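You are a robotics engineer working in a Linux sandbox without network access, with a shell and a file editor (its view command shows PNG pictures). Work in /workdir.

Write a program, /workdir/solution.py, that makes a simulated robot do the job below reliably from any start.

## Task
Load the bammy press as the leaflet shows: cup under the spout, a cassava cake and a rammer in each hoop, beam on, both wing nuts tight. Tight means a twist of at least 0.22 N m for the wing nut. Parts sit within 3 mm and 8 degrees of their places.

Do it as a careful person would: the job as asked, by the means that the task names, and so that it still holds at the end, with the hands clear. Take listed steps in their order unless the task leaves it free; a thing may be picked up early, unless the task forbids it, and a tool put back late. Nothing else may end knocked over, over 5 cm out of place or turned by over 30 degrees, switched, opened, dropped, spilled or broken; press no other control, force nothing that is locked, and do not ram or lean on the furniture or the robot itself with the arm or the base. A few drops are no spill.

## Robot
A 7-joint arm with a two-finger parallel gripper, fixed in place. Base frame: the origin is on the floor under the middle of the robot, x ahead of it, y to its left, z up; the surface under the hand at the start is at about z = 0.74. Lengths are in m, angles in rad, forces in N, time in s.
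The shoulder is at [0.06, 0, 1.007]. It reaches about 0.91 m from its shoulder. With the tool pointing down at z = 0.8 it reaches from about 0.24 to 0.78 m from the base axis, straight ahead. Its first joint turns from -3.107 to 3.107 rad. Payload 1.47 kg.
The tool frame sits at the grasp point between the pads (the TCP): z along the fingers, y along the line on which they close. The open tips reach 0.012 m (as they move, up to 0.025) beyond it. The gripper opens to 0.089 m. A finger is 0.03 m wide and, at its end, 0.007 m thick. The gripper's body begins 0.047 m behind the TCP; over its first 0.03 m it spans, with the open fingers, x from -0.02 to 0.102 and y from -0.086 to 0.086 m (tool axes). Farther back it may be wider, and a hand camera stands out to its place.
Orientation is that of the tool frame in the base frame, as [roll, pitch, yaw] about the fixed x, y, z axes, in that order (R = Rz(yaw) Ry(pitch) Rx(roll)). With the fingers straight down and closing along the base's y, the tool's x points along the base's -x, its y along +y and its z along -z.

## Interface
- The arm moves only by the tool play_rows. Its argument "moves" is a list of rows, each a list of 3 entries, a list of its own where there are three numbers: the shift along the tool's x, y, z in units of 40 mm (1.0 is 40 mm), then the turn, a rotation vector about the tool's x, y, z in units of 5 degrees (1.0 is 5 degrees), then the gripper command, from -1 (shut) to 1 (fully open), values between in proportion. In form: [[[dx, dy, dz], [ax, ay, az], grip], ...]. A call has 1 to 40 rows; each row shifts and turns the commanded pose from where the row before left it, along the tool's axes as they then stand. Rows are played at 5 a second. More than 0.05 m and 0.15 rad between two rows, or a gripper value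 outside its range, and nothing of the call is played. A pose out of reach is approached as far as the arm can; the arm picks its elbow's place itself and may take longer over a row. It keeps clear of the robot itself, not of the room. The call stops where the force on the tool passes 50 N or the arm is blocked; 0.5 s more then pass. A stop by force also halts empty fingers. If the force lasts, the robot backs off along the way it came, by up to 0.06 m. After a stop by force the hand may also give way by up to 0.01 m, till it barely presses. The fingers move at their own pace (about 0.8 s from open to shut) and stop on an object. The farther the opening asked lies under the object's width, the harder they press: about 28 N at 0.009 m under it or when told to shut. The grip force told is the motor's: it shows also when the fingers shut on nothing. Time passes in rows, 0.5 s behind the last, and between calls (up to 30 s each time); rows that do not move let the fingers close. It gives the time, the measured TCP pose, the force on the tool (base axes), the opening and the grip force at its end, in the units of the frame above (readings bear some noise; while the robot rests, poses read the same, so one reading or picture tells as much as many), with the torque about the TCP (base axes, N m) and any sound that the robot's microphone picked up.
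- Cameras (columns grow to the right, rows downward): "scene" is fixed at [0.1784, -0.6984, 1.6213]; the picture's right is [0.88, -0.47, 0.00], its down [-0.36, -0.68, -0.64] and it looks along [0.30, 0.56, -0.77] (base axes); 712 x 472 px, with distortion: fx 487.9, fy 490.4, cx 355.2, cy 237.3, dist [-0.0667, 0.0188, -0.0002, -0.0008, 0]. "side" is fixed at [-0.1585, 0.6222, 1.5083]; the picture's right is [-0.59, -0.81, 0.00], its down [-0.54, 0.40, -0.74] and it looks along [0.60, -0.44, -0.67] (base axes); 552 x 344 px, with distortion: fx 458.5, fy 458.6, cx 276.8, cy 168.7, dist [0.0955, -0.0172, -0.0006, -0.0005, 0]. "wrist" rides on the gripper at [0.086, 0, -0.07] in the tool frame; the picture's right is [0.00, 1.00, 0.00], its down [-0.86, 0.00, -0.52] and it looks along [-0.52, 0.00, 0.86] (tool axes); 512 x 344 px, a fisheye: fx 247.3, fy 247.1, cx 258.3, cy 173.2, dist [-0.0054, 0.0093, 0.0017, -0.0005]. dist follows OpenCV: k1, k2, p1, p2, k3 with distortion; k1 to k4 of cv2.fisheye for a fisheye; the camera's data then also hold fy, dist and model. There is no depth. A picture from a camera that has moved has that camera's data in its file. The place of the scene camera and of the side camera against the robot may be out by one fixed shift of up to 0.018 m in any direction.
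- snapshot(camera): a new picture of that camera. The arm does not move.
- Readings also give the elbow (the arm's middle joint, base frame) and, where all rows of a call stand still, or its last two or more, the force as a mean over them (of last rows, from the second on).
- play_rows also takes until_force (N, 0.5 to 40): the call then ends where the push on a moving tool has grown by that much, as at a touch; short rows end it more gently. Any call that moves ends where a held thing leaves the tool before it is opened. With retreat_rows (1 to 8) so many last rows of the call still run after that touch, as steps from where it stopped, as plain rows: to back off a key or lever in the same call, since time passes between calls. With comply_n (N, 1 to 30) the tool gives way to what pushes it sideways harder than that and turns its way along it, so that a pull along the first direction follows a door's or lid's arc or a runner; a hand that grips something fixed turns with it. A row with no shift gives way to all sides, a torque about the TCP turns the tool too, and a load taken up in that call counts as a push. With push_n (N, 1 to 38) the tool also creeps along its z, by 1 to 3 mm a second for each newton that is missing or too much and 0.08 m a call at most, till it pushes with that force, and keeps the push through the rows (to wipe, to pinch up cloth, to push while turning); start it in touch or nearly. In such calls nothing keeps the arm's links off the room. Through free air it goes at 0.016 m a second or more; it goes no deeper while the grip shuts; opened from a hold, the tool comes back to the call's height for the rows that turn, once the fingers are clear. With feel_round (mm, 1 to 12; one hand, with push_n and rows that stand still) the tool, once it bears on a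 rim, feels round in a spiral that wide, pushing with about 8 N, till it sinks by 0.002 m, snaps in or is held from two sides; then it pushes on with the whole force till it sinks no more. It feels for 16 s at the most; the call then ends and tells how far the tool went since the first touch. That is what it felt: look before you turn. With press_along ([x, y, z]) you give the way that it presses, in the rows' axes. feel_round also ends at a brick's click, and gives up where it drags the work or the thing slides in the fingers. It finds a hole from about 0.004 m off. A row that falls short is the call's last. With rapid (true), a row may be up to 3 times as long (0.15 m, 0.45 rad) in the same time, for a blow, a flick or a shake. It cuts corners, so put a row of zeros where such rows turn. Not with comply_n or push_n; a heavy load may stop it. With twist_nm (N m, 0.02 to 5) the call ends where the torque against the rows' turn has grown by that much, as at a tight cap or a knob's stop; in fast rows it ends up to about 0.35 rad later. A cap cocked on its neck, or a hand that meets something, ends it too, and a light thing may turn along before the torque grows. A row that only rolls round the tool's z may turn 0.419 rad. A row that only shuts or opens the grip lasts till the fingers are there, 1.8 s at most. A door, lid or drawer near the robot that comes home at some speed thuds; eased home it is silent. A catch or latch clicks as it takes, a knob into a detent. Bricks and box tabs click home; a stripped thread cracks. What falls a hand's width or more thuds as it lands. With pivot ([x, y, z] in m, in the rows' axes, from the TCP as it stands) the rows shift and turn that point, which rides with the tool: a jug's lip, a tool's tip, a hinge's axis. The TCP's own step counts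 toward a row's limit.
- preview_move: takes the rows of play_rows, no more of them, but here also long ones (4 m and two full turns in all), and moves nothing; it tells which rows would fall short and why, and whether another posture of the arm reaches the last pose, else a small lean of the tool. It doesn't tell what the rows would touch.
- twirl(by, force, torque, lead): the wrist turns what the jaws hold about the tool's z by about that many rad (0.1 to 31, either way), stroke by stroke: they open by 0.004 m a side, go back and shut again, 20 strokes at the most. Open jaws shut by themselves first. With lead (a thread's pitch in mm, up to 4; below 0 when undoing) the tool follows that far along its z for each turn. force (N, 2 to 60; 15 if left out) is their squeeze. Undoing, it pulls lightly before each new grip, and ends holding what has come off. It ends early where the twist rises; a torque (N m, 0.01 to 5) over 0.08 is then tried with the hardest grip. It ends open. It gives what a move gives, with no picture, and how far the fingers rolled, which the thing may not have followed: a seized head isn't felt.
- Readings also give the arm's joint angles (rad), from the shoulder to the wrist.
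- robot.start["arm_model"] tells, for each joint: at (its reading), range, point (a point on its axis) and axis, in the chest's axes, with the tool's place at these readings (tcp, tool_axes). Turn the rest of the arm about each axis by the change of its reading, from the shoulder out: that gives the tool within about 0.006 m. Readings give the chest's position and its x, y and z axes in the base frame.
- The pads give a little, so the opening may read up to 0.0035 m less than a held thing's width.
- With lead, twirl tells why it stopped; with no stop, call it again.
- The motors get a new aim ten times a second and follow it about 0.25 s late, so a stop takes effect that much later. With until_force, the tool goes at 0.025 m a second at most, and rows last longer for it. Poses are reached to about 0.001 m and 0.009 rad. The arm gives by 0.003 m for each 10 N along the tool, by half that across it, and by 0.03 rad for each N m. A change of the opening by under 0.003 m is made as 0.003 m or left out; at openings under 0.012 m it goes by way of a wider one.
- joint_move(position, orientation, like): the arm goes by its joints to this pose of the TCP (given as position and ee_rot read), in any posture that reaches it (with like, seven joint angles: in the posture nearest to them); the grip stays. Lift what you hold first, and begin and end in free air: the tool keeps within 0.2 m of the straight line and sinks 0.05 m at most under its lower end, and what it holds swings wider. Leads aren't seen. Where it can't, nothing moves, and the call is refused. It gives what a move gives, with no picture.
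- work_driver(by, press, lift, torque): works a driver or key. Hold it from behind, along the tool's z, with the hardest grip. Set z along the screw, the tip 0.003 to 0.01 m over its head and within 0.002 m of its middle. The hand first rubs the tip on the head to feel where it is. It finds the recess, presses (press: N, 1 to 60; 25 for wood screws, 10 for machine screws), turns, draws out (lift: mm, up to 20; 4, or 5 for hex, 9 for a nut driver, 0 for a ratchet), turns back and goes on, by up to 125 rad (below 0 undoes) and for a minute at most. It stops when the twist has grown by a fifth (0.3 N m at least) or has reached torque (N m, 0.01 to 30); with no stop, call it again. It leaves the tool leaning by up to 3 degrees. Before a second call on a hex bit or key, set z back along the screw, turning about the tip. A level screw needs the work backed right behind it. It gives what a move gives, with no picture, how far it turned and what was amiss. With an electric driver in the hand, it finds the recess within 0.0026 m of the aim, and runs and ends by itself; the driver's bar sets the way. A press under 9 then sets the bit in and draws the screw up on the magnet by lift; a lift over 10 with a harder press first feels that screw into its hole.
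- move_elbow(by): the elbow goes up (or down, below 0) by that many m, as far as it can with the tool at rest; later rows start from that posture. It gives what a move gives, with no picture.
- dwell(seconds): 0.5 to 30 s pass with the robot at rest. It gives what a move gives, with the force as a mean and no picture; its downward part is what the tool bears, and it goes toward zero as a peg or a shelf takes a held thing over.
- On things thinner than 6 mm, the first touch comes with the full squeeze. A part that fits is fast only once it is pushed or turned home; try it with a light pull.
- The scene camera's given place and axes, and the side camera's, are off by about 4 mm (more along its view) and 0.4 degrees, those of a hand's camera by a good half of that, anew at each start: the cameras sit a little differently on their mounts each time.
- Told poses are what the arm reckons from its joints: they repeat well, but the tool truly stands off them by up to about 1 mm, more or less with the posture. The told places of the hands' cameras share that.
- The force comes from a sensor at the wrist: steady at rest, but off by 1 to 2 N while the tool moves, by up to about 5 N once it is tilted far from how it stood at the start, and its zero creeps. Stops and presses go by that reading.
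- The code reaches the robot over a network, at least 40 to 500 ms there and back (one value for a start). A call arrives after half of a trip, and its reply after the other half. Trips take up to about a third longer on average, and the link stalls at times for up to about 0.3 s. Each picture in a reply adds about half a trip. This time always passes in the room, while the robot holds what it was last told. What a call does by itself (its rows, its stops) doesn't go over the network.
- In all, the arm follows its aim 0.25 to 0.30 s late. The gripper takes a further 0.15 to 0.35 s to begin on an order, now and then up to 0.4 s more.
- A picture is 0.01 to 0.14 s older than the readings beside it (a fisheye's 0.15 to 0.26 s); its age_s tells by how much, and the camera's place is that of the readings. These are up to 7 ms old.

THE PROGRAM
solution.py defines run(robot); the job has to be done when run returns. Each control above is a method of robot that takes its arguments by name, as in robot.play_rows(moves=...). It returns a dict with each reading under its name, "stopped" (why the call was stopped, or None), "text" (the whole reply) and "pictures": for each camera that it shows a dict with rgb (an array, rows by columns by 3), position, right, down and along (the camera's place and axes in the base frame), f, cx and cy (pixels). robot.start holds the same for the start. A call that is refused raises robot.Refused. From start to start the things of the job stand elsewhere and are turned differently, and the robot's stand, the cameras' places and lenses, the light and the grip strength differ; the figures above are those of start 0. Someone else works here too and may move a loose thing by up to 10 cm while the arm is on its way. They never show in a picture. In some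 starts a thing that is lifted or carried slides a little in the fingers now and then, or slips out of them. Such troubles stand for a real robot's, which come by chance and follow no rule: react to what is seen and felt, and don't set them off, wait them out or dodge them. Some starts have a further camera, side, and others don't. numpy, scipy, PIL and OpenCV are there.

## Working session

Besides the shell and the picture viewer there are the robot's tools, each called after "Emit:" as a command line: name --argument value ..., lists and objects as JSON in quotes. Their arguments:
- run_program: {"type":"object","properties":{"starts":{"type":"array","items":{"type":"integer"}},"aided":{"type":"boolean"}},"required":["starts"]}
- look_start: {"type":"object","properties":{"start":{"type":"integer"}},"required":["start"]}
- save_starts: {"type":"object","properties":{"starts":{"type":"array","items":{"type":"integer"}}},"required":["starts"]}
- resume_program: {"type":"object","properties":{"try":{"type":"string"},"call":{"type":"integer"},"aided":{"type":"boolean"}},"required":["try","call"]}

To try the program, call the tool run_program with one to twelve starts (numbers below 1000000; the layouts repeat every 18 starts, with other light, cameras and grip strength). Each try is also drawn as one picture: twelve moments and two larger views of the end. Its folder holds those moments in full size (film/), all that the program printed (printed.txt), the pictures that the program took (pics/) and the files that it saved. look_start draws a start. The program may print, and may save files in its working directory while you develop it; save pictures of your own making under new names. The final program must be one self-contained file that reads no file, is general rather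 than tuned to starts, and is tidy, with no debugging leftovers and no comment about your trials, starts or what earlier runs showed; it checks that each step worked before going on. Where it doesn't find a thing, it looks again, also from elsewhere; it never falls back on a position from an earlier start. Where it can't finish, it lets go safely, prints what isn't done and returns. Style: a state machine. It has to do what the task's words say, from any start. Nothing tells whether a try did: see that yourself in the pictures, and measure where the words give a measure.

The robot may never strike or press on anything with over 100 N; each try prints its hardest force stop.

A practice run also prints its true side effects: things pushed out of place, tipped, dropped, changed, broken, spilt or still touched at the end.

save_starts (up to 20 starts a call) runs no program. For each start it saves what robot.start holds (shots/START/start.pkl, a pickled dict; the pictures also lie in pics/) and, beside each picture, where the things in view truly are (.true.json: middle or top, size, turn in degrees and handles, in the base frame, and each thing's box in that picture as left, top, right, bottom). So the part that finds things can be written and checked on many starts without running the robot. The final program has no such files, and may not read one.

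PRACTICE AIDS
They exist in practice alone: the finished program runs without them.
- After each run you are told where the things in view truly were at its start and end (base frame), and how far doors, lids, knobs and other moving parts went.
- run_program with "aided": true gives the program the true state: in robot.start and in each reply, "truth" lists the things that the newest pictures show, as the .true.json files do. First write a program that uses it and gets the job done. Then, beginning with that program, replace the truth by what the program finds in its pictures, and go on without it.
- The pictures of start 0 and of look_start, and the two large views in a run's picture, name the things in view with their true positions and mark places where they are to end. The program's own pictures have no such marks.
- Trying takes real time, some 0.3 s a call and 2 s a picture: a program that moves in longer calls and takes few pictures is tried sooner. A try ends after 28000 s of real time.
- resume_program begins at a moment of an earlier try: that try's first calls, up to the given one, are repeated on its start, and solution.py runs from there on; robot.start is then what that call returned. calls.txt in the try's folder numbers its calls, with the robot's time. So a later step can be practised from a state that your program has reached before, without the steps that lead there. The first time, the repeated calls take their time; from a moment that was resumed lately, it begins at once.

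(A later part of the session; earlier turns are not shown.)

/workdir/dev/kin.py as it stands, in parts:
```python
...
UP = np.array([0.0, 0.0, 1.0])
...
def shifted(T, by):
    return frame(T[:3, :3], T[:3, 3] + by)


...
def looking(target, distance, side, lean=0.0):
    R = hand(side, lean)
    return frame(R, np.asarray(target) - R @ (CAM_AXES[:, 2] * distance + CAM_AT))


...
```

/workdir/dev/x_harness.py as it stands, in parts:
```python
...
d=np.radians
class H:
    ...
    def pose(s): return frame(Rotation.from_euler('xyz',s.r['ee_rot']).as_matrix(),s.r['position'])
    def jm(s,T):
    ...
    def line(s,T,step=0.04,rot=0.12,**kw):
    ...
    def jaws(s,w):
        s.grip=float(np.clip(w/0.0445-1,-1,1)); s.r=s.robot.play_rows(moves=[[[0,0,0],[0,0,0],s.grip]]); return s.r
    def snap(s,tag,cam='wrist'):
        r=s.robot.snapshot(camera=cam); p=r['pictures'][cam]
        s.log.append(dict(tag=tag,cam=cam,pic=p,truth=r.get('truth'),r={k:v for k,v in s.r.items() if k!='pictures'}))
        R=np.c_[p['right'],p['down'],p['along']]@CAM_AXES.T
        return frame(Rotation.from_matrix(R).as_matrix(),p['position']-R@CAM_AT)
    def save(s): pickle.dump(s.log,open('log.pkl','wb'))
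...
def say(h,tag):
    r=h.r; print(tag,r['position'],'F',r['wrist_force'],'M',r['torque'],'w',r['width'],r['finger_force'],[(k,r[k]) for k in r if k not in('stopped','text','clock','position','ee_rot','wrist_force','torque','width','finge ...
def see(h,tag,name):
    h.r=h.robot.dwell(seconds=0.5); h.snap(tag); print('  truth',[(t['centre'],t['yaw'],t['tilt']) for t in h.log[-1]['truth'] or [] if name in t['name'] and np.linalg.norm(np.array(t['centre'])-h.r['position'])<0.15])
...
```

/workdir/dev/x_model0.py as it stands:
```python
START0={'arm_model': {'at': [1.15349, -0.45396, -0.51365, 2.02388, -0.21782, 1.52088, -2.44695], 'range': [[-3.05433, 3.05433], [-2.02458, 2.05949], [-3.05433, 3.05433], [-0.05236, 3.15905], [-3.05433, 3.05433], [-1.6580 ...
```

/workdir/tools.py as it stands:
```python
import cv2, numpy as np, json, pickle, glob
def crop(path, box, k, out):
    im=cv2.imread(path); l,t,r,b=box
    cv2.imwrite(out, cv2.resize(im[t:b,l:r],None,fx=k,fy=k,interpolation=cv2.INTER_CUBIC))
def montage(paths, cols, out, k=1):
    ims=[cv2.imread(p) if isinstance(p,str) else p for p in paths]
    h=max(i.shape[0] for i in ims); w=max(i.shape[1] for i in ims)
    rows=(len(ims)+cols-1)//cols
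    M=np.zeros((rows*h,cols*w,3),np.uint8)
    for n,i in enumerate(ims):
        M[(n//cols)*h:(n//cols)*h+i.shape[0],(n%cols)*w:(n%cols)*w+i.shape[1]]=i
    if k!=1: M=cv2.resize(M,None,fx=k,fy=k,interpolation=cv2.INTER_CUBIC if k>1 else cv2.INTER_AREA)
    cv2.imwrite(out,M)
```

```bash
cd /workdir && tail -3 runs/010_start0/calls.txt && cat dev/kin.py dev/x_model0.py dev/x_harness.py > solution.py && cat >> solution.py <<'E'
def roll(h,a,step=0.3,**kw):
    n=int(np.ceil(abs(a)/step)); lead=kw.pop('lead',0)
    h.r=h.robot.play_rows(moves=[[[0,0,lead*a/2/np.pi/n/0.04],[0,0,np.degrees(a)/n/5],h.grip]]*n,**kw)
def run(robot):
    h=H(robot); h.r=robot.dwell(seconds=0.5); h.cmd=h.pose(); h.grip=0.06/0.0445-1
    print(h.r['joint angles'])
    for i in range(14):
        h.jaws(0.056); roll(h,-np.pi,step=0.4); h.jaws(0); say(h,'grip')
        roll(h,np.pi,step=0.2,lead=0.00125,twist_nm=0.1); say(h,'turn %d %s'%(i,h.r['joint angles']))
        if h.r['stopped']: break
    see(h,'seat','nut')
    for i in range(10):
        roll(h,0.05); h.r=robot.dwell(seconds=0.5); say(h,'step %s'%h.r['joint angles'][6])
        if abs(h.r['torque'][2])>0.33: break
    see(h,'tight','nut'); h.jaws(0.056); see(h,'rel','nut'); h.line(shifted(h.pose(),UP*0.05)); see(h,'rel','nut')
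    h.save()
E
```

```text
193 255.6 s dwell
194 255.8 s snapshot
195 256.0 s snapshot
```

Emit:
resume_program --try "010_start0" --call 195 --aided true

```text
start 0: the program ran to its end; ended at 393 s after 61 calls; force stops 0; side effects: none; picture: runs/011_start0/film.png
truly, at the start (base frame, m): enamel drip cup middle [0.65, -0.112, 0.76], turned -14.0 degrees; drain board middle [0.375, 0.154, 0.749], turned 83.0 degrees; press beam middle [0.342, -0.28, 0.75], turned -85.0 degrees; steel hoop middle [0.635, 0.082, 0.758], turned 93.0 degrees; cassava cake middle [0.355, 0.454, 0.75], turned 116.0 degrees; wooden rammer middle [0.314, -0.038, 0.758], turned -180.0 degrees; steel hoop middle [0.471, 0.543, 0.758], turned 100.0 degrees; cassava cake middle [0.651, 0.33, 0.75], turned 82.0 degrees; wooden rammer middle [0.648, -0.427, 0.758], turned 45.0 degrees; steel hoop middle [0.51, 0.219, 0.758], turned -159.0 degrees; cassava cake middle [0.546, 0.388, 0.754], turned 27.0 degrees; wooden rammer middle [0.552, -0.496, 0.758], turned 163.0 degrees; wing nut middle [0.438, -0.374, 0.749], turned 147.0 degrees; wing nut middle [0.569, -0.335, 0.749], turned 147.0 degrees
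truly, at the end (base frame, m): enamel drip cup middle [0.65, -0.112, 0.76], turned -14.0 degrees; drain board middle [0.531, 0.0, 0.807], turned -90.0 degrees; press beam middle [0.545, 0.0, 0.879], turned -90.0 degrees; steel hoop middle [0.635, 0.082, 0.758], turned 93.0 degrees; cassava cake middle [0.355, 0.454, 0.75], turned 115.0 degrees; wooden rammer middle [0.314, -0.038, 0.758], turned -180.0 degrees; steel hoop middle [0.546, 0.0, 0.83], turned 145.0 degrees; cassava cake middle [0.651, 0.33, 0.75], turned 82.0 degrees; wooden rammer middle [0.648, -0.427, 0.758], turned 45.0 degrees; steel hoop middle [0.51, 0.219, 0.758], turned -159.0 degrees; cassava cake middle [0.546, 0.388, 0.754], turned 27.0 degrees; wooden rammer middle [0.546, -0.001, 0.83], turned -57.0 degrees; wing nut middle [0.433, -0.367, 0.749], turned 165.0 degrees; wing nut middle [0.545, -0.125, 0.9], turned 140.0 degrees; leaflet middle [0.796, 0.038, 0.873], turned -89.0 degrees
, 0.9302] F [0.7, -0.4, 0.1] M [0.01, -0.01, 0.0] w 0.0044 25.8 [('mean force', [0.17, -0.11, 0.01])]
turn 4 [-0.021, 0.145, -0.243, 1.981, 0.04, 1.025, 1.991] [0.5447, -0.1251, 0.9295] F [-0.2, -2.0, -0.4] M [0.03, -0.01, -0.02] w 0.0044 26.1 []
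grip [0.545, -0.1245, 0.9299] F [1.2, -0.9, 0.2] M [0.0, -0.03, -0.01] w 0.0044 26.4 [('mean force', [0.43, -0.39, 0.19])]
turn 5 [-0.019, 0.143, -0.244, 1.984, 0.04, 1.019, 1.988] [0.545, -0.1247, 0.9292] F [1.2, -0.5, -2.3] M [0.07, 0.0, -0.02] w 0.0044 26.2 []
grip [0.5448, -0.1248, 0.9297] F [0.8, -0.7, 0.3] M [0.04, -0.01, -0.01] w 0.0044 26.1 [('mean force', [0.35, -0.45, 0.13])]
turn 6 [-0.019, 0.141, -0.243, 1.986, 0.042, 1.016, 1.99] [0.5452, -0.1244, 0.9291] F [0.8, -0.6, -2.2] M [0.08, -0.06, -0.04] w 0.0044 26.3 []
grip [0.5451, -0.1247, 0.9301] F [-0.1, 0.0, 0.2] M [0.03, 0.01, -0.02] w 0.0044 26.4 [('mean force', [-0.17, -0.09, 0.22])]
turn 7 [-0.016, 0.143, -0.246, 1.983, 0.038, 1.019, 1.991] [0.545, -0.1249, 0.9294] F [-0.2, 0.1, 0.1] M [0.03, -0.03, -0.01] w 0.0044 26.2 []
grip [0.5448, -0.1251, 0.9299] F [0.4, -0.3, 0.4] M [0.01, -0.01, 0.0] w 0.0044 26.2 [('mean force', [0.09, -0.3, 0.48])]
turn 8 [-0.016, 0.145, -0.246, 1.981, 0.038, 1.021, 1.991] [0.5452, -0.1246, 0.9293] F [-0.1, 0.0, 0.6] M [0.04, -0.03, -0.01] w 0.0044 25.9 []
grip [0.5451, -0.1247, 0.9296] F [1.4, -0.5, 0.1] M [-0.07, -0.01, -0.02] w 0.0044 26.2 [('mean force', [0.53, -0.19, 0.26])]
turn 9 [-0.014, 0.145, -0.248, 1.981, 0.04, 1.023, 1.991] [0.545, -0.125, 0.929] F [0.8, -0.1, -2.0] M [0.0, -0.06, -0.03] w 0.0044 25.8 []
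grip [0.5452, -0.1246, 0.9303] F [-0.1, 0.3, 0.3] M [-0.03, 0.0, 0.0] w 0.0044 25.8 [('mean force', [-0.17, 0.28, 0.26])]
turn 10 [-0.115, 0.141, -0.143, 1.981, 0.024, 1.021, 0.305] [0.5454, -0.1249, 0.93] F [-1.4, 0.6, 1.9] M [0.12, 0.16, -0.14] w 0.0044 26.5 [('stopped in row 9', 'the torque grew by the amount asked; the commanded pose is now the measured one')]
  truth [([0.545, -0.125, 0.9], 147.0, 0)]
step 0.34 [0.5454, -0.1249, 0.93] F [0.3, -0.2, 0.4] M [0.15, 0.26, 0.21] w 0.0044 25.8 [('mean force', [0.01, -0.13, 0.79])]
step 0.387 [0.5454, -0.1249, 0.93] F [1.4, -0.7, 0.1] M [-0.16, -0.25, 0.2] w 0.0044 26.0 [('mean force', [0.18, -0.21, 0.68])]
step 0.438 [0.5454, -0.1249, 0.93] F [-1.7, 0.4, 0.7] M [-0.16, -0.21, 0.35] w 0.0044 26.7 [('mean force', [0.0, -0.29, 0.6])]
  truth [([0.545, -0.125, 0.9], 140.0, 0)]
  truth [([0.545, -0.125, 0.9], 140.0, 0)]
  truth [([0.545, -0.125, 0.9], 140.0, 0)]
```

```bash
cd /workdir && head -12 runs/011_start0/printed.txt | cut -c1-220; python -c "
from tools import *
L=pickle.load(open('runs/011_start0/log.pkl','rb'))+pickle.load(open('runs/010_start0/log.pkl','rb'))
print([l['tag'] for l in L])
montage([L[i]['pic']['rgb'][:,:,::-1] for i in (1,2,3,5)],2,'v/a.png',1.3)
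"
```

```text
[-0.051, 0.138, -0.209, 1.981, 0.031, 1.026, 1.998]
grip [0.5453, -0.1243, 0.9337] F [-2.6, 1.1, 6.2] M [0.07, 0.03, -0.02] w 0.0044 26.2 [('mean force', [-1.43, 0.43, 3.29])]
turn 0 [-0.044, 0.14, -0.218, 1.977, 0.031, 1.03, 1.991] [0.5448, -0.1251, 0.9328] F [-4.1, -0.6, 5.6] M [0.04, 0.03, 0.03] w 0.0044 26.5 []
grip [0.5453, -0.1245, 0.9314] F [-0.9, 0.5, 2.8] M [0.03, -0.04, 0.0] w 0.0044 26.4 [('mean force', [-0.35, 0.16, 1.46])]
turn 1 [-0.035, 0.143, -0.229, 1.979, 0.037, 1.026, 1.991] [0.5449, -0.125, 0.9307] F [-0.7, 0.0, 2.9] M [0.02, 0.01, 0.03] w 0.0044 25.6 []
grip [0.545, -0.1247, 0.9308] F [0.3, -0.3, 1.5] M [0.02, -0.03, -0.02] w 0.0044 26.4 [('mean force', [-0.05, -0.18, 0.92])]
turn 2 [-0.028, 0.141, -0.234, 1.984, 0.037, 1.019, 1.993] [0.5448, -0.1249, 0.93] F [0.1, -0.3, 0.1] M [0.03, 0.03, 0.01] w 0.0044 26.1 []
grip [0.5447, -0.1249, 0.9305] F [0.8, -1.0, 0.0] M [0.0, -0.05, 0.0] w 0.0044 26.4 [('mean force', [0.34, -0.49, -0.06])]
turn 3 [-0.024, 0.143, -0.239, 1.981, 0.04, 1.023, 1.993] [0.5449, -0.1248, 0.9299] F [0.1, -0.2, 0.2] M [0.03, 0.0, 0.0] w 0.0044 26.4 []
grip [0.5452, -0.1246, 0.9302] F [0.7, -0.4, 0.1] M [0.01, -0.01, 0.0] w 0.0044 25.8 [('mean force', [0.17, -0.11, 0.01])]
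turn 4 [-0.021, 0.145, -0.243, 1.981, 0.04, 1.025, 1.991] [0.5447, -0.1251, 0.9295] F [-0.2, -2.0, -0.4] M [0.03, -0.01, -0.02] w 0.0044 26.1 []
grip [0.545, -0.1245, 0.9299] F [1.2, -0.9, 0.2] M [0.0, -0.03, -0.01] w 0.0044 26.4 [('mean force', [0.43, -0.39, 0.19])]
['seat', 'tight', 'rel', 'rel', 't', 'hover', 'touch', 'rolled', 'r', 'rel', 'r']
```

View /workdir/v/a.png

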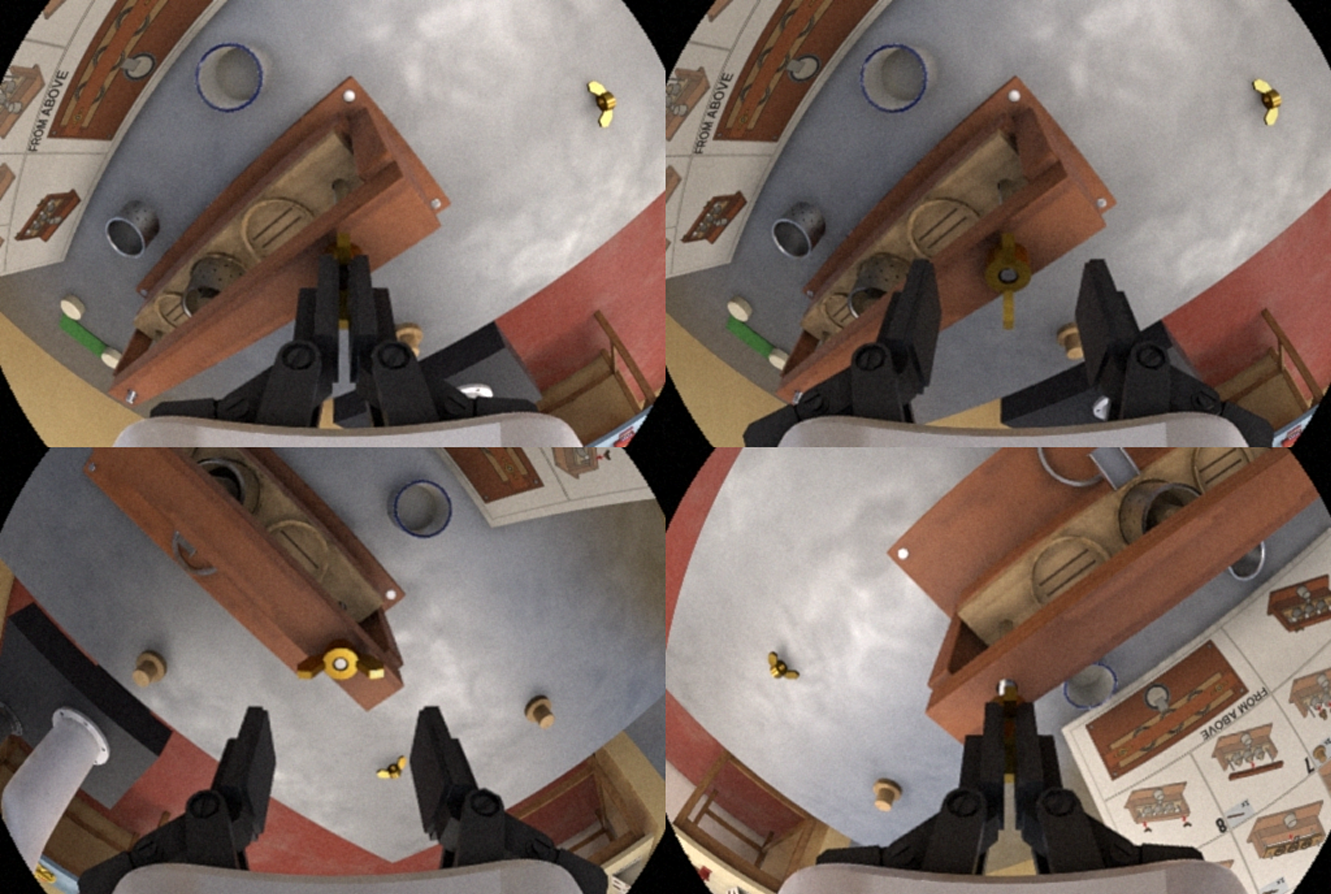

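```bash
cd /workdir && tail -22 runs/011_start0/calls.txt | tr '\n' ';' && cat dev/kin.py dev/x_model0.py dev/x_harness.py > solution.py && cat >> solution.py <<'E'
def run(robot):
    h=H(robot); h.r=robot.dwell(seconds=0.5); h.cmd=h.pose(); h.grip=-1
    print(h.r['joint angles'])
    for i in range(3):
        h.r=robot.twirl(by=31,torque=0.3,lead=1.25,force=15); say(h,'twirl'); print(h.r['text']); see(h,'tw','nut')
        if 'twist' in h.r['text']: break
    h.save()
E
```

```text
235 361.9 s play_rows;236 367.7 s play_rows;237 370.1 s play_rows;238 372.4 s play_rows;239 374.1 s play_rows;240 376.8 s play_rows;241 378.0 s dwell;242 378.1 s snapshot;243 379.1 s play_rows;244 380.2 s dwell;245 381.1 s play_rows;246 382.2 s dwell;247 383.1 s play_rows;248 384.2 s dwell;249 385.4 s dwell;250 385.5 s snapshot;251 387.1 s play_rows;252 388.2 s dwell;253 388.4 s snapshot;254 391.7 s play_rows;255 392.9 s dwell;256 393.1 s snapshot;
```

Emit:
resume_program --try "010_start0" --call 190 --aided true

```text
start 0: the program ran to its end; ended at 462 s after 10 calls; force stops 0; side effects: bammy nut2 is still touched; picture: runs/012_start0/film.png
truly, at the start (base frame, m): enamel drip cup middle [0.65, -0.112, 0.76], turned -14.0 degrees; drain board middle [0.375, 0.154, 0.749], turned 83.0 degrees; press beam middle [0.342, -0.28, 0.75], turned -85.0 degrees; steel hoop middle [0.635, 0.082, 0.758], turned 93.0 degrees; cassava cake middle [0.355, 0.454, 0.75], turned 116.0 degrees; wooden rammer middle [0.314, -0.038, 0.758], turned -180.0 degrees; steel hoop middle [0.471, 0.543, 0.758], turned 100.0 degrees; cassava cake middle [0.651, 0.33, 0.75], turned 82.0 degrees; wooden rammer middle [0.648, -0.427, 0.758], turned 45.0 degrees; steel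 hoop middle [0.51, 0.219, 0.758], turned -159.0 degrees; cassava cake middle [0.546, 0.388, 0.754], turned 27.0 degrees; wooden rammer middle [0.552, -0.496, 0.758], turned 163.0 degrees; wing nut middle [0.438, -0.374, 0.749], turned 147.0 degrees; wing nut middle [0.569, -0.335, 0.749], turned 147.0 degrees
truly, at the end (base frame, m): enamel drip cup middle [0.65, -0.112, 0.76], turned -14.0 degrees; drain board middle [0.531, 0.0, 0.807], turned -90.0 degrees; press beam middle [0.545, 0.0, 0.879], turned -90.0 degrees; steel hoop middle [0.635, 0.082, 0.758], turned 93.0 degrees; cassava cake middle [0.355, 0.454, 0.75], turned 115.0 degrees; wooden rammer middle [0.314, -0.038, 0.758], turned -180.0 degrees; steel hoop middle [0.546, 0.0, 0.83], turned 145.0 degrees; cassava cake middle [0.651, 0.33, 0.75], turned 82.0 degrees; wooden rammer middle [0.648, -0.427, 0.758], turned 45.0 degrees; steel hoop middle [0.51, 0.219, 0.758], turned -159.0 degrees; cassava cake middle [0.546, 0.388, 0.754], turned 27.0 degrees; wooden rammer middle [0.546, -0.001, 0.83], turned -57.0 degrees; wing nut middle [0.433, -0.367, 0.749], turned 165.0 degrees; wing nut middle [0.545, -0.125, 0.907], turned -171.0 degrees; leaflet middle [0.796, 0.038, 0.873], turned -89.0 degrees
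[-0.056, 0.134, -0.206, 1.977, 0.033, 1.03, 1.995]
twirl [0.545, -0.1248, 0.9332] F [-0.2, -0.5, 0.2] M [0.07, -0.03, -0.01] w 0.0127 0.1 [('mean force', [-0.1, -0.36, 0.12]), ('fingers rolled', 13.265), ('strokes', 5)]
clock: 321.9
position: [0.545, -0.1248, 0.9332]
ee_rot: [3.141, 0.003, -2.976]
wrist_force: [-0.2, -0.5, 0.2]
mean force: [-0.1, -0.36, 0.12]
torque: [0.07, -0.03, -0.01]
width: 0.0127
finger_force: 0.1
joint angles: [0.016, 0.138, -0.279, 1.981, 0.047, 1.026, 2.69]
elbow: [0.1509, -0.013, 1.2899]
chest position: [-0.0, -0.0, 1.0069]
chest axes: [[1.0, 0.0, 0.0], [0.0, 1.0, 0.0], [0.0, 0.0, 1.0]]
fingers rolled: 13.265
strokes: 5
  truth [([0.545, -0.125, 0.907], -170.0, 0)]
twirl [0.5453, -0.1246, 0.9322] F [0.4, 0.0, 0.9] M [-0.02, 0.0, -0.01] w 0.0127 0.1 [('mean force', [0.11, -0.18, 0.64]), ('fingers rolled', 15.708), ('strokes', 6)]
clock: 389.7
position: [0.5453, -0.1246, 0.9322]
ee_rot: [-3.138, -0.005, -2.977]
wrist_force: [0.4, 0.0, 0.9]
mean force: [0.11, -0.18, 0.64]
torque: [-0.02, 0.0, -0.01]
width: 0.0127
finger_force: 0.1
joint angles: [0.024, 0.145, -0.286, 1.974, 0.04, 1.031, 2.698]
elbow: [0.153, -0.0129, 1.2899]
chest position: [-0.0, -0.0, 1.0069]
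chest axes: [[1.0, 0.0, 0.0], [0.0, 1.0, 0.0], [0.0, 0.0, 1.0]]
fingers rolled: 15.708
strokes: 6
  truth [([0.545, -0.125, 0.907], -171.0, 0)]
twirl [0.545, -0.1247, 0.9322] F [0.2, 0.0, 1.0] M [-0.02, -0.01, -0.01] w 0.0127 0.0 [('mean force', [0.04, 0.02, 0.74]), ('fingers rolled', 12.566), ('strokes', 5)]
clock: 460.3
position: [0.545, -0.1247, 0.9322]
ee_rot: [-3.138, -0.003, -2.984]
wrist_force: [0.2, 0.0, 1.0]
mean force: [0.04, 0.02, 0.74]
torque: [-0.02, -0.01, -0.01]
width: 0.0127
finger_force: 0.0
joint angles: [0.033, 0.145, -0.297, 1.976, 0.044, 1.031, 2.702]
elbow: [0.1519, -0.0118, 1.29]
chest position: [-0.0, -0.0, 1.0069]
chest axes: [[1.0, 0.0, 0.0], [0.0, 1.0, 0.0], [0.0, 0.0, 1.0]]
fingers rolled: 12.566
strokes: 5
  truth [([0.545, -0.125, 0.907], -171.0, 0)]
```

```bash
cd /workdir && cat dev/kin.py dev/x_model0.py dev/x_harness.py > solution.py && cat >> solution.py <<'E'
def roll(h,a,step=0.3,**kw):
    n=int(np.ceil(abs(a)/step)); lead=kw.pop('lead',0)
    h.r=h.robot.play_rows(moves=[[[0,0,lead*a/2/np.pi/n/0.04],[0,0,np.degrees(a)/n/5],h.grip]]*n,**kw)
def run(robot):
    h=H(robot); h.r=robot.dwell(seconds=0.5); h.cmd=h.pose(); h.grip=-1
    roll(h,-0.3)
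    for i in range(26):
        roll(h,0.04); a=h.r['torque']; M=[robot.dwell(seconds=0.5)['torque'] for k in range(3)]; h.r=robot.dwell(seconds=0.5)
        h.snap('s'); t=[t['yaw'] for t in h.log[-1]['truth'] if 'nut' in t['name'] and t['centre'][2]>0.85]
        print('%.1f'%np.degrees(h.r['ee_rot'][2]+np.pi),t,a,[m[2] for m in M],h.r['torque'],h.r['width'],h.r['finger_force'],h.r['position'][2],[k for k in h.r if 'sound' in k or 'heard' in k])
    h.jaws(0.056); see(h,'rel','nut')
E
```

```text
(no output)
```

Emit:
resume_program --try "011_start0" --call 242 --aided true

```text
start 0: the program ran to its end; ended at 532 s after 161 calls; force stops 0; side effects: none; picture: runs/013_start0/film.png
truly, at the start (base frame, m): enamel drip cup middle [0.65, -0.112, 0.76], turned -14.0 degrees; drain board middle [0.375, 0.154, 0.749], turned 83.0 degrees; press beam middle [0.342, -0.28, 0.75], turned -85.0 degrees; steel hoop middle [0.635, 0.082, 0.758], turned 93.0 degrees; cassava cake middle [0.355, 0.454, 0.75], turned 116.0 degrees; wooden rammer middle [0.314, -0.038, 0.758], turned -180.0 degrees; steel hoop middle [0.471, 0.543, 0.758], turned 100.0 degrees; cassava cake middle [0.651, 0.33, 0.75], turned 82.0 degrees; wooden rammer middle [0.648, -0.427, 0.758], turned 45.0 degrees; steel hoop middle [0.51, 0.219, 0.758], turned -159.0 degrees; cassava cake middle [0.546, 0.388, 0.754], turned 27.0 degrees; wooden rammer middle [0.552, -0.496, 0.758], turned 163.0 degrees; wing nut middle [0.438, -0.374, 0.749], turned 147.0 degrees; wing nut middle [0.569, -0.335, 0.749], turned 147.0 degrees
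truly, at the end (base frame, m): enamel drip cup middle [0.65, -0.112, 0.76], turned -14.0 degrees; drain board middle [0.531, 0.0, 0.807], turned -90.0 degrees; press beam middle [0.545, 0.0, 0.879], turned -90.0 degrees; steel hoop middle [0.635, 0.082, 0.758], turned 93.0 degrees; cassava cake middle [0.355, 0.454, 0.75], turned 115.0 degrees; wooden rammer middle [0.314, -0.038, 0.758], turned -180.0 degrees; steel hoop middle [0.546, 0.0, 0.83], turned 145.0 degrees; cassava cake middle [0.651, 0.33, 0.75], turned 82.0 degrees; wooden rammer middle [0.648, -0.427, 0.758], turned 45.0 degrees; steel hoop middle [0.51, 0.219, 0.758], turned -159.0 degrees; cassava cake middle [0.546, 0.388, 0.754], turned 27.0 degrees; wooden rammer middle [0.546, -0.001, 0.83], turned -57.0 degrees; wing nut middle [0.433, -0.367, 0.749], turned 165.0 degrees; wing nut middle [0.545, -0.125, 0.9], turned 107.0 degrees; leaflet middle [0.796, 0.038, 0.873], turned -89.0 degrees
0.02, 0.03, 0.01] [-0.01, -0.01, -0.01] [0.02, 0.05, -0.01] 0.0044 25.8 0.9297 []
160.1 [160.0] [-0.01, -0.01, 0.02] [0.01, 0.01, 0.01] [-0.01, -0.03, 0.01] 0.0044 26.9 0.9297 []
157.9 [158.0] [0.04, 0.02, 0.02] [0.02, 0.02, 0.01] [0.02, -0.01, 0.01] 0.0044 26.5 0.9297 []
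155.5 [155.0] [-0.04, 0.02, -0.04] [-0.03, -0.03, -0.01] [-0.02, -0.01, -0.02] 0.0044 26.2 0.9297 []
153.2 [153.0] [-0.02, -0.08, 0.03] [0.02, -0.01, 0.04] [0.07, 0.04, -0.04] 0.0044 26.1 0.9297 []
151.0 [151.0] [-0.12, -0.31, 0.08] [0.07, 0.06, 0.08] [0.13, 0.22, 0.06] 0.0044 26.1 0.9297 []
148.7 [149.0] [0.14, 0.16, 0.16] [0.07, 0.06, 0.04] [-0.17, -0.36, 0.06] 0.0044 26.0 0.9297 []
146.6 [147.0] [-0.15, -0.32, 0.16] [0.15, 0.15, 0.1] [0.18, 0.23, 0.09] 0.0044 26.5 0.9297 []
144.5 [145.0] [-0.12, -0.3, 0.23] [0.24, 0.21, 0.13] [-0.13, -0.31, 0.11] 0.0044 26.0 0.9297 []
142.0 [142.0] [-0.2, -0.33, 0.3] [0.23, 0.19, 0.18] [0.1, 0.13, 0.11] 0.0044 26.2 0.9297 []
140.1 [140.0] [-0.04, -0.16, 0.41] [0.34, 0.2, 0.25] [-0.1, -0.23, 0.13] 0.0044 26.1 0.9297 []
137.7 [138.0] [0.07, 0.16, 0.49] [0.34, 0.28, 0.31] [-0.16, -0.18, 0.26] 0.0044 26.0 0.9297 []
135.6 [136.0] [0.08, 0.1, 0.44] [0.44, 0.3, 0.31] [-0.03, -0.09, 0.18] 0.0044 26.0 0.9297 []
133.3 [134.0] [-0.25, -0.28, 0.6] [0.48, 0.4, 0.24] [-0.24, -0.24, 0.22] 0.0044 26.3 0.9297 []
131.0 [131.0] [0.18, 0.17, 0.59] [0.42, 0.43, 0.44] [-0.05, -0.09, 0.4] 0.0044 26.4 0.9297 []
128.8 [129.0] [0.17, 0.14, 0.71] [0.47, 0.4, 0.4] [-0.03, -0.13, 0.44] 0.0047 26.4 0.9298 []
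126.6 [127.0] [-0.13, -0.18, 0.74] [0.74, 0.69, 0.51] [0.23, 0.16, 0.41] 0.0047 26.4 0.9298 []
124.5 [125.0] [0.18, 0.18, 0.75] [0.74, 0.68, 0.54] [-0.21, -0.22, 0.51] 0.0047 26.5 0.9298 []
122.3 [123.0] [-0.12, -0.16, 0.73] [0.76, 0.72, 0.66] [-0.02, -0.02, 0.46] 0.0047 26.6 0.9298 []
120.0 [121.0] [0.19, 0.12, 0.78] [0.73, 0.75, 0.76] [0.27, 0.15, 0.62] 0.0047 26.4 0.9298 []
117.7 [119.0] [0.2, 0.11, 0.77] [0.73, 0.74, 0.74] [0.27, 0.16, 0.64] 0.0047 26.6 0.9299 []
115.5 [116.0] [-0.14, -0.22, 0.75] [0.77, 0.77, 0.67] [-0.1, -0.15, 0.66] 0.0047 26.7 0.9299 []
113.2 [114.0] [0.05, -0.01, 0.8] [0.74, 0.74, 0.76] [-0.19, -0.22, 0.59] 0.0047 26.2 0.9299 []
111.0 [112.0] [-0.01, -0.08, 0.81] [0.77, 0.72, 0.71] [-0.08, -0.18, 0.58] 0.0047 26.1 0.9299 []
108.7 [110.0] [-0.03, -0.09, 0.81] [0.74, 0.76, 0.77] [-0.1, -0.13, 0.77] 0.0047 26.1 0.9299 []
106.4 [108.0] [0.17, -0.02, 0.79] [0.77, 0.76, 0.73] [-0.04, -0.1, 0.76] 0.0047 25.8 0.93 []
  truth [([0.545, -0.125, 0.9], 107.0, 0)]
```

```bash
cd /workdir && python - <<'E'
import json,glob,numpy as np
for s in range(18):
    T={}
    for f in glob.glob(f'shots/{s}/pics/*.true.json'):
        j=json.load(open(f)); j=j if isinstance(j,list) else j.get('things',j)
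        for t in j: T[(t['name'],tuple(t['centre']))]=t
    P=np.array([t['centre'] for t in T.values() if 'leaf' not in t['name']]); a=np.degrees(np.arctan2(P[:,1],P[:,0]-0.06)); r=np.hypot(P[:,1],P[:,0]-0.06)
    print(s,len(P),'az %.0f %.0f r %.2f %.2f'%(a.min(),a.max(),r.min(),r.max()),[(t['centre'],t['yaw']) for t in T.values() if 'leaf' in t['name']])
E
cat dev/kin.py dev/x_harness.py > solution.py && cat >> solution.py <<'E'
def run(robot):
    h=H(robot); h.r=robot.dwell(seconds=0.5); h.snap('start')
    for a in (-75,-50,-25,0,25,50,75):
        for rc in ((0.56,) if a%50 else (0.56,)):
            T=looking([0.06+rc*np.cos(d(a)),rc*np.sin(d(a)),0.74],0.40,d(a),d(31))
            if h.jm(T): h.r=robot.dwell(seconds=0.5); h.snap('survey')
    for a in (60,20,-20,-60):
        rc=0.38
        T=looking([0.06+rc*np.cos(d(a)),rc*np.sin(d(a)),0.74],0.40,d(a),d(15))
        if h.jm(T): h.r=robot.dwell(seconds=0.5); h.snap('near')
    h.snap('scene','scene'); h.save()
E
```

```text
0 14 az -45 57 r 0.26 0.73 []
1 14 az -33 66 r 0.29 0.72 [([0.77, -0.029, 0.873], -92.0)]
2 15 az 1 95 r 0.38 0.78 []
3 14 az -39 55 r 0.34 0.83 []
4 14 az -55 59 r 0.24 0.72 []
5 14 az -48 63 r 0.31 0.73 []
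6 14 az -63 53 r 0.20 0.87 []
7 15 az -63 56 r 0.25 0.74 []
8 14 az -1 98 r 0.38 0.82 []
9 15 az -64 59 r 0.27 0.72 []
10 14 az -96 12 r 0.30 0.77 [([0.601, -0.579, 0.873], -132.0)]
11 14 az -53 57 r 0.33 0.77 []
12 14 az -94 -2 r 0.38 0.74 []
13 15 az -3 83 r 0.27 0.81 []
14 14 az -57 18 r 0.28 0.78 []
15 15 az -51 48 r 0.37 0.73 []
16 14 az -54 58 r 0.29 0.73 []
17 14 az -38 54 r 0.28 0.86 []
```

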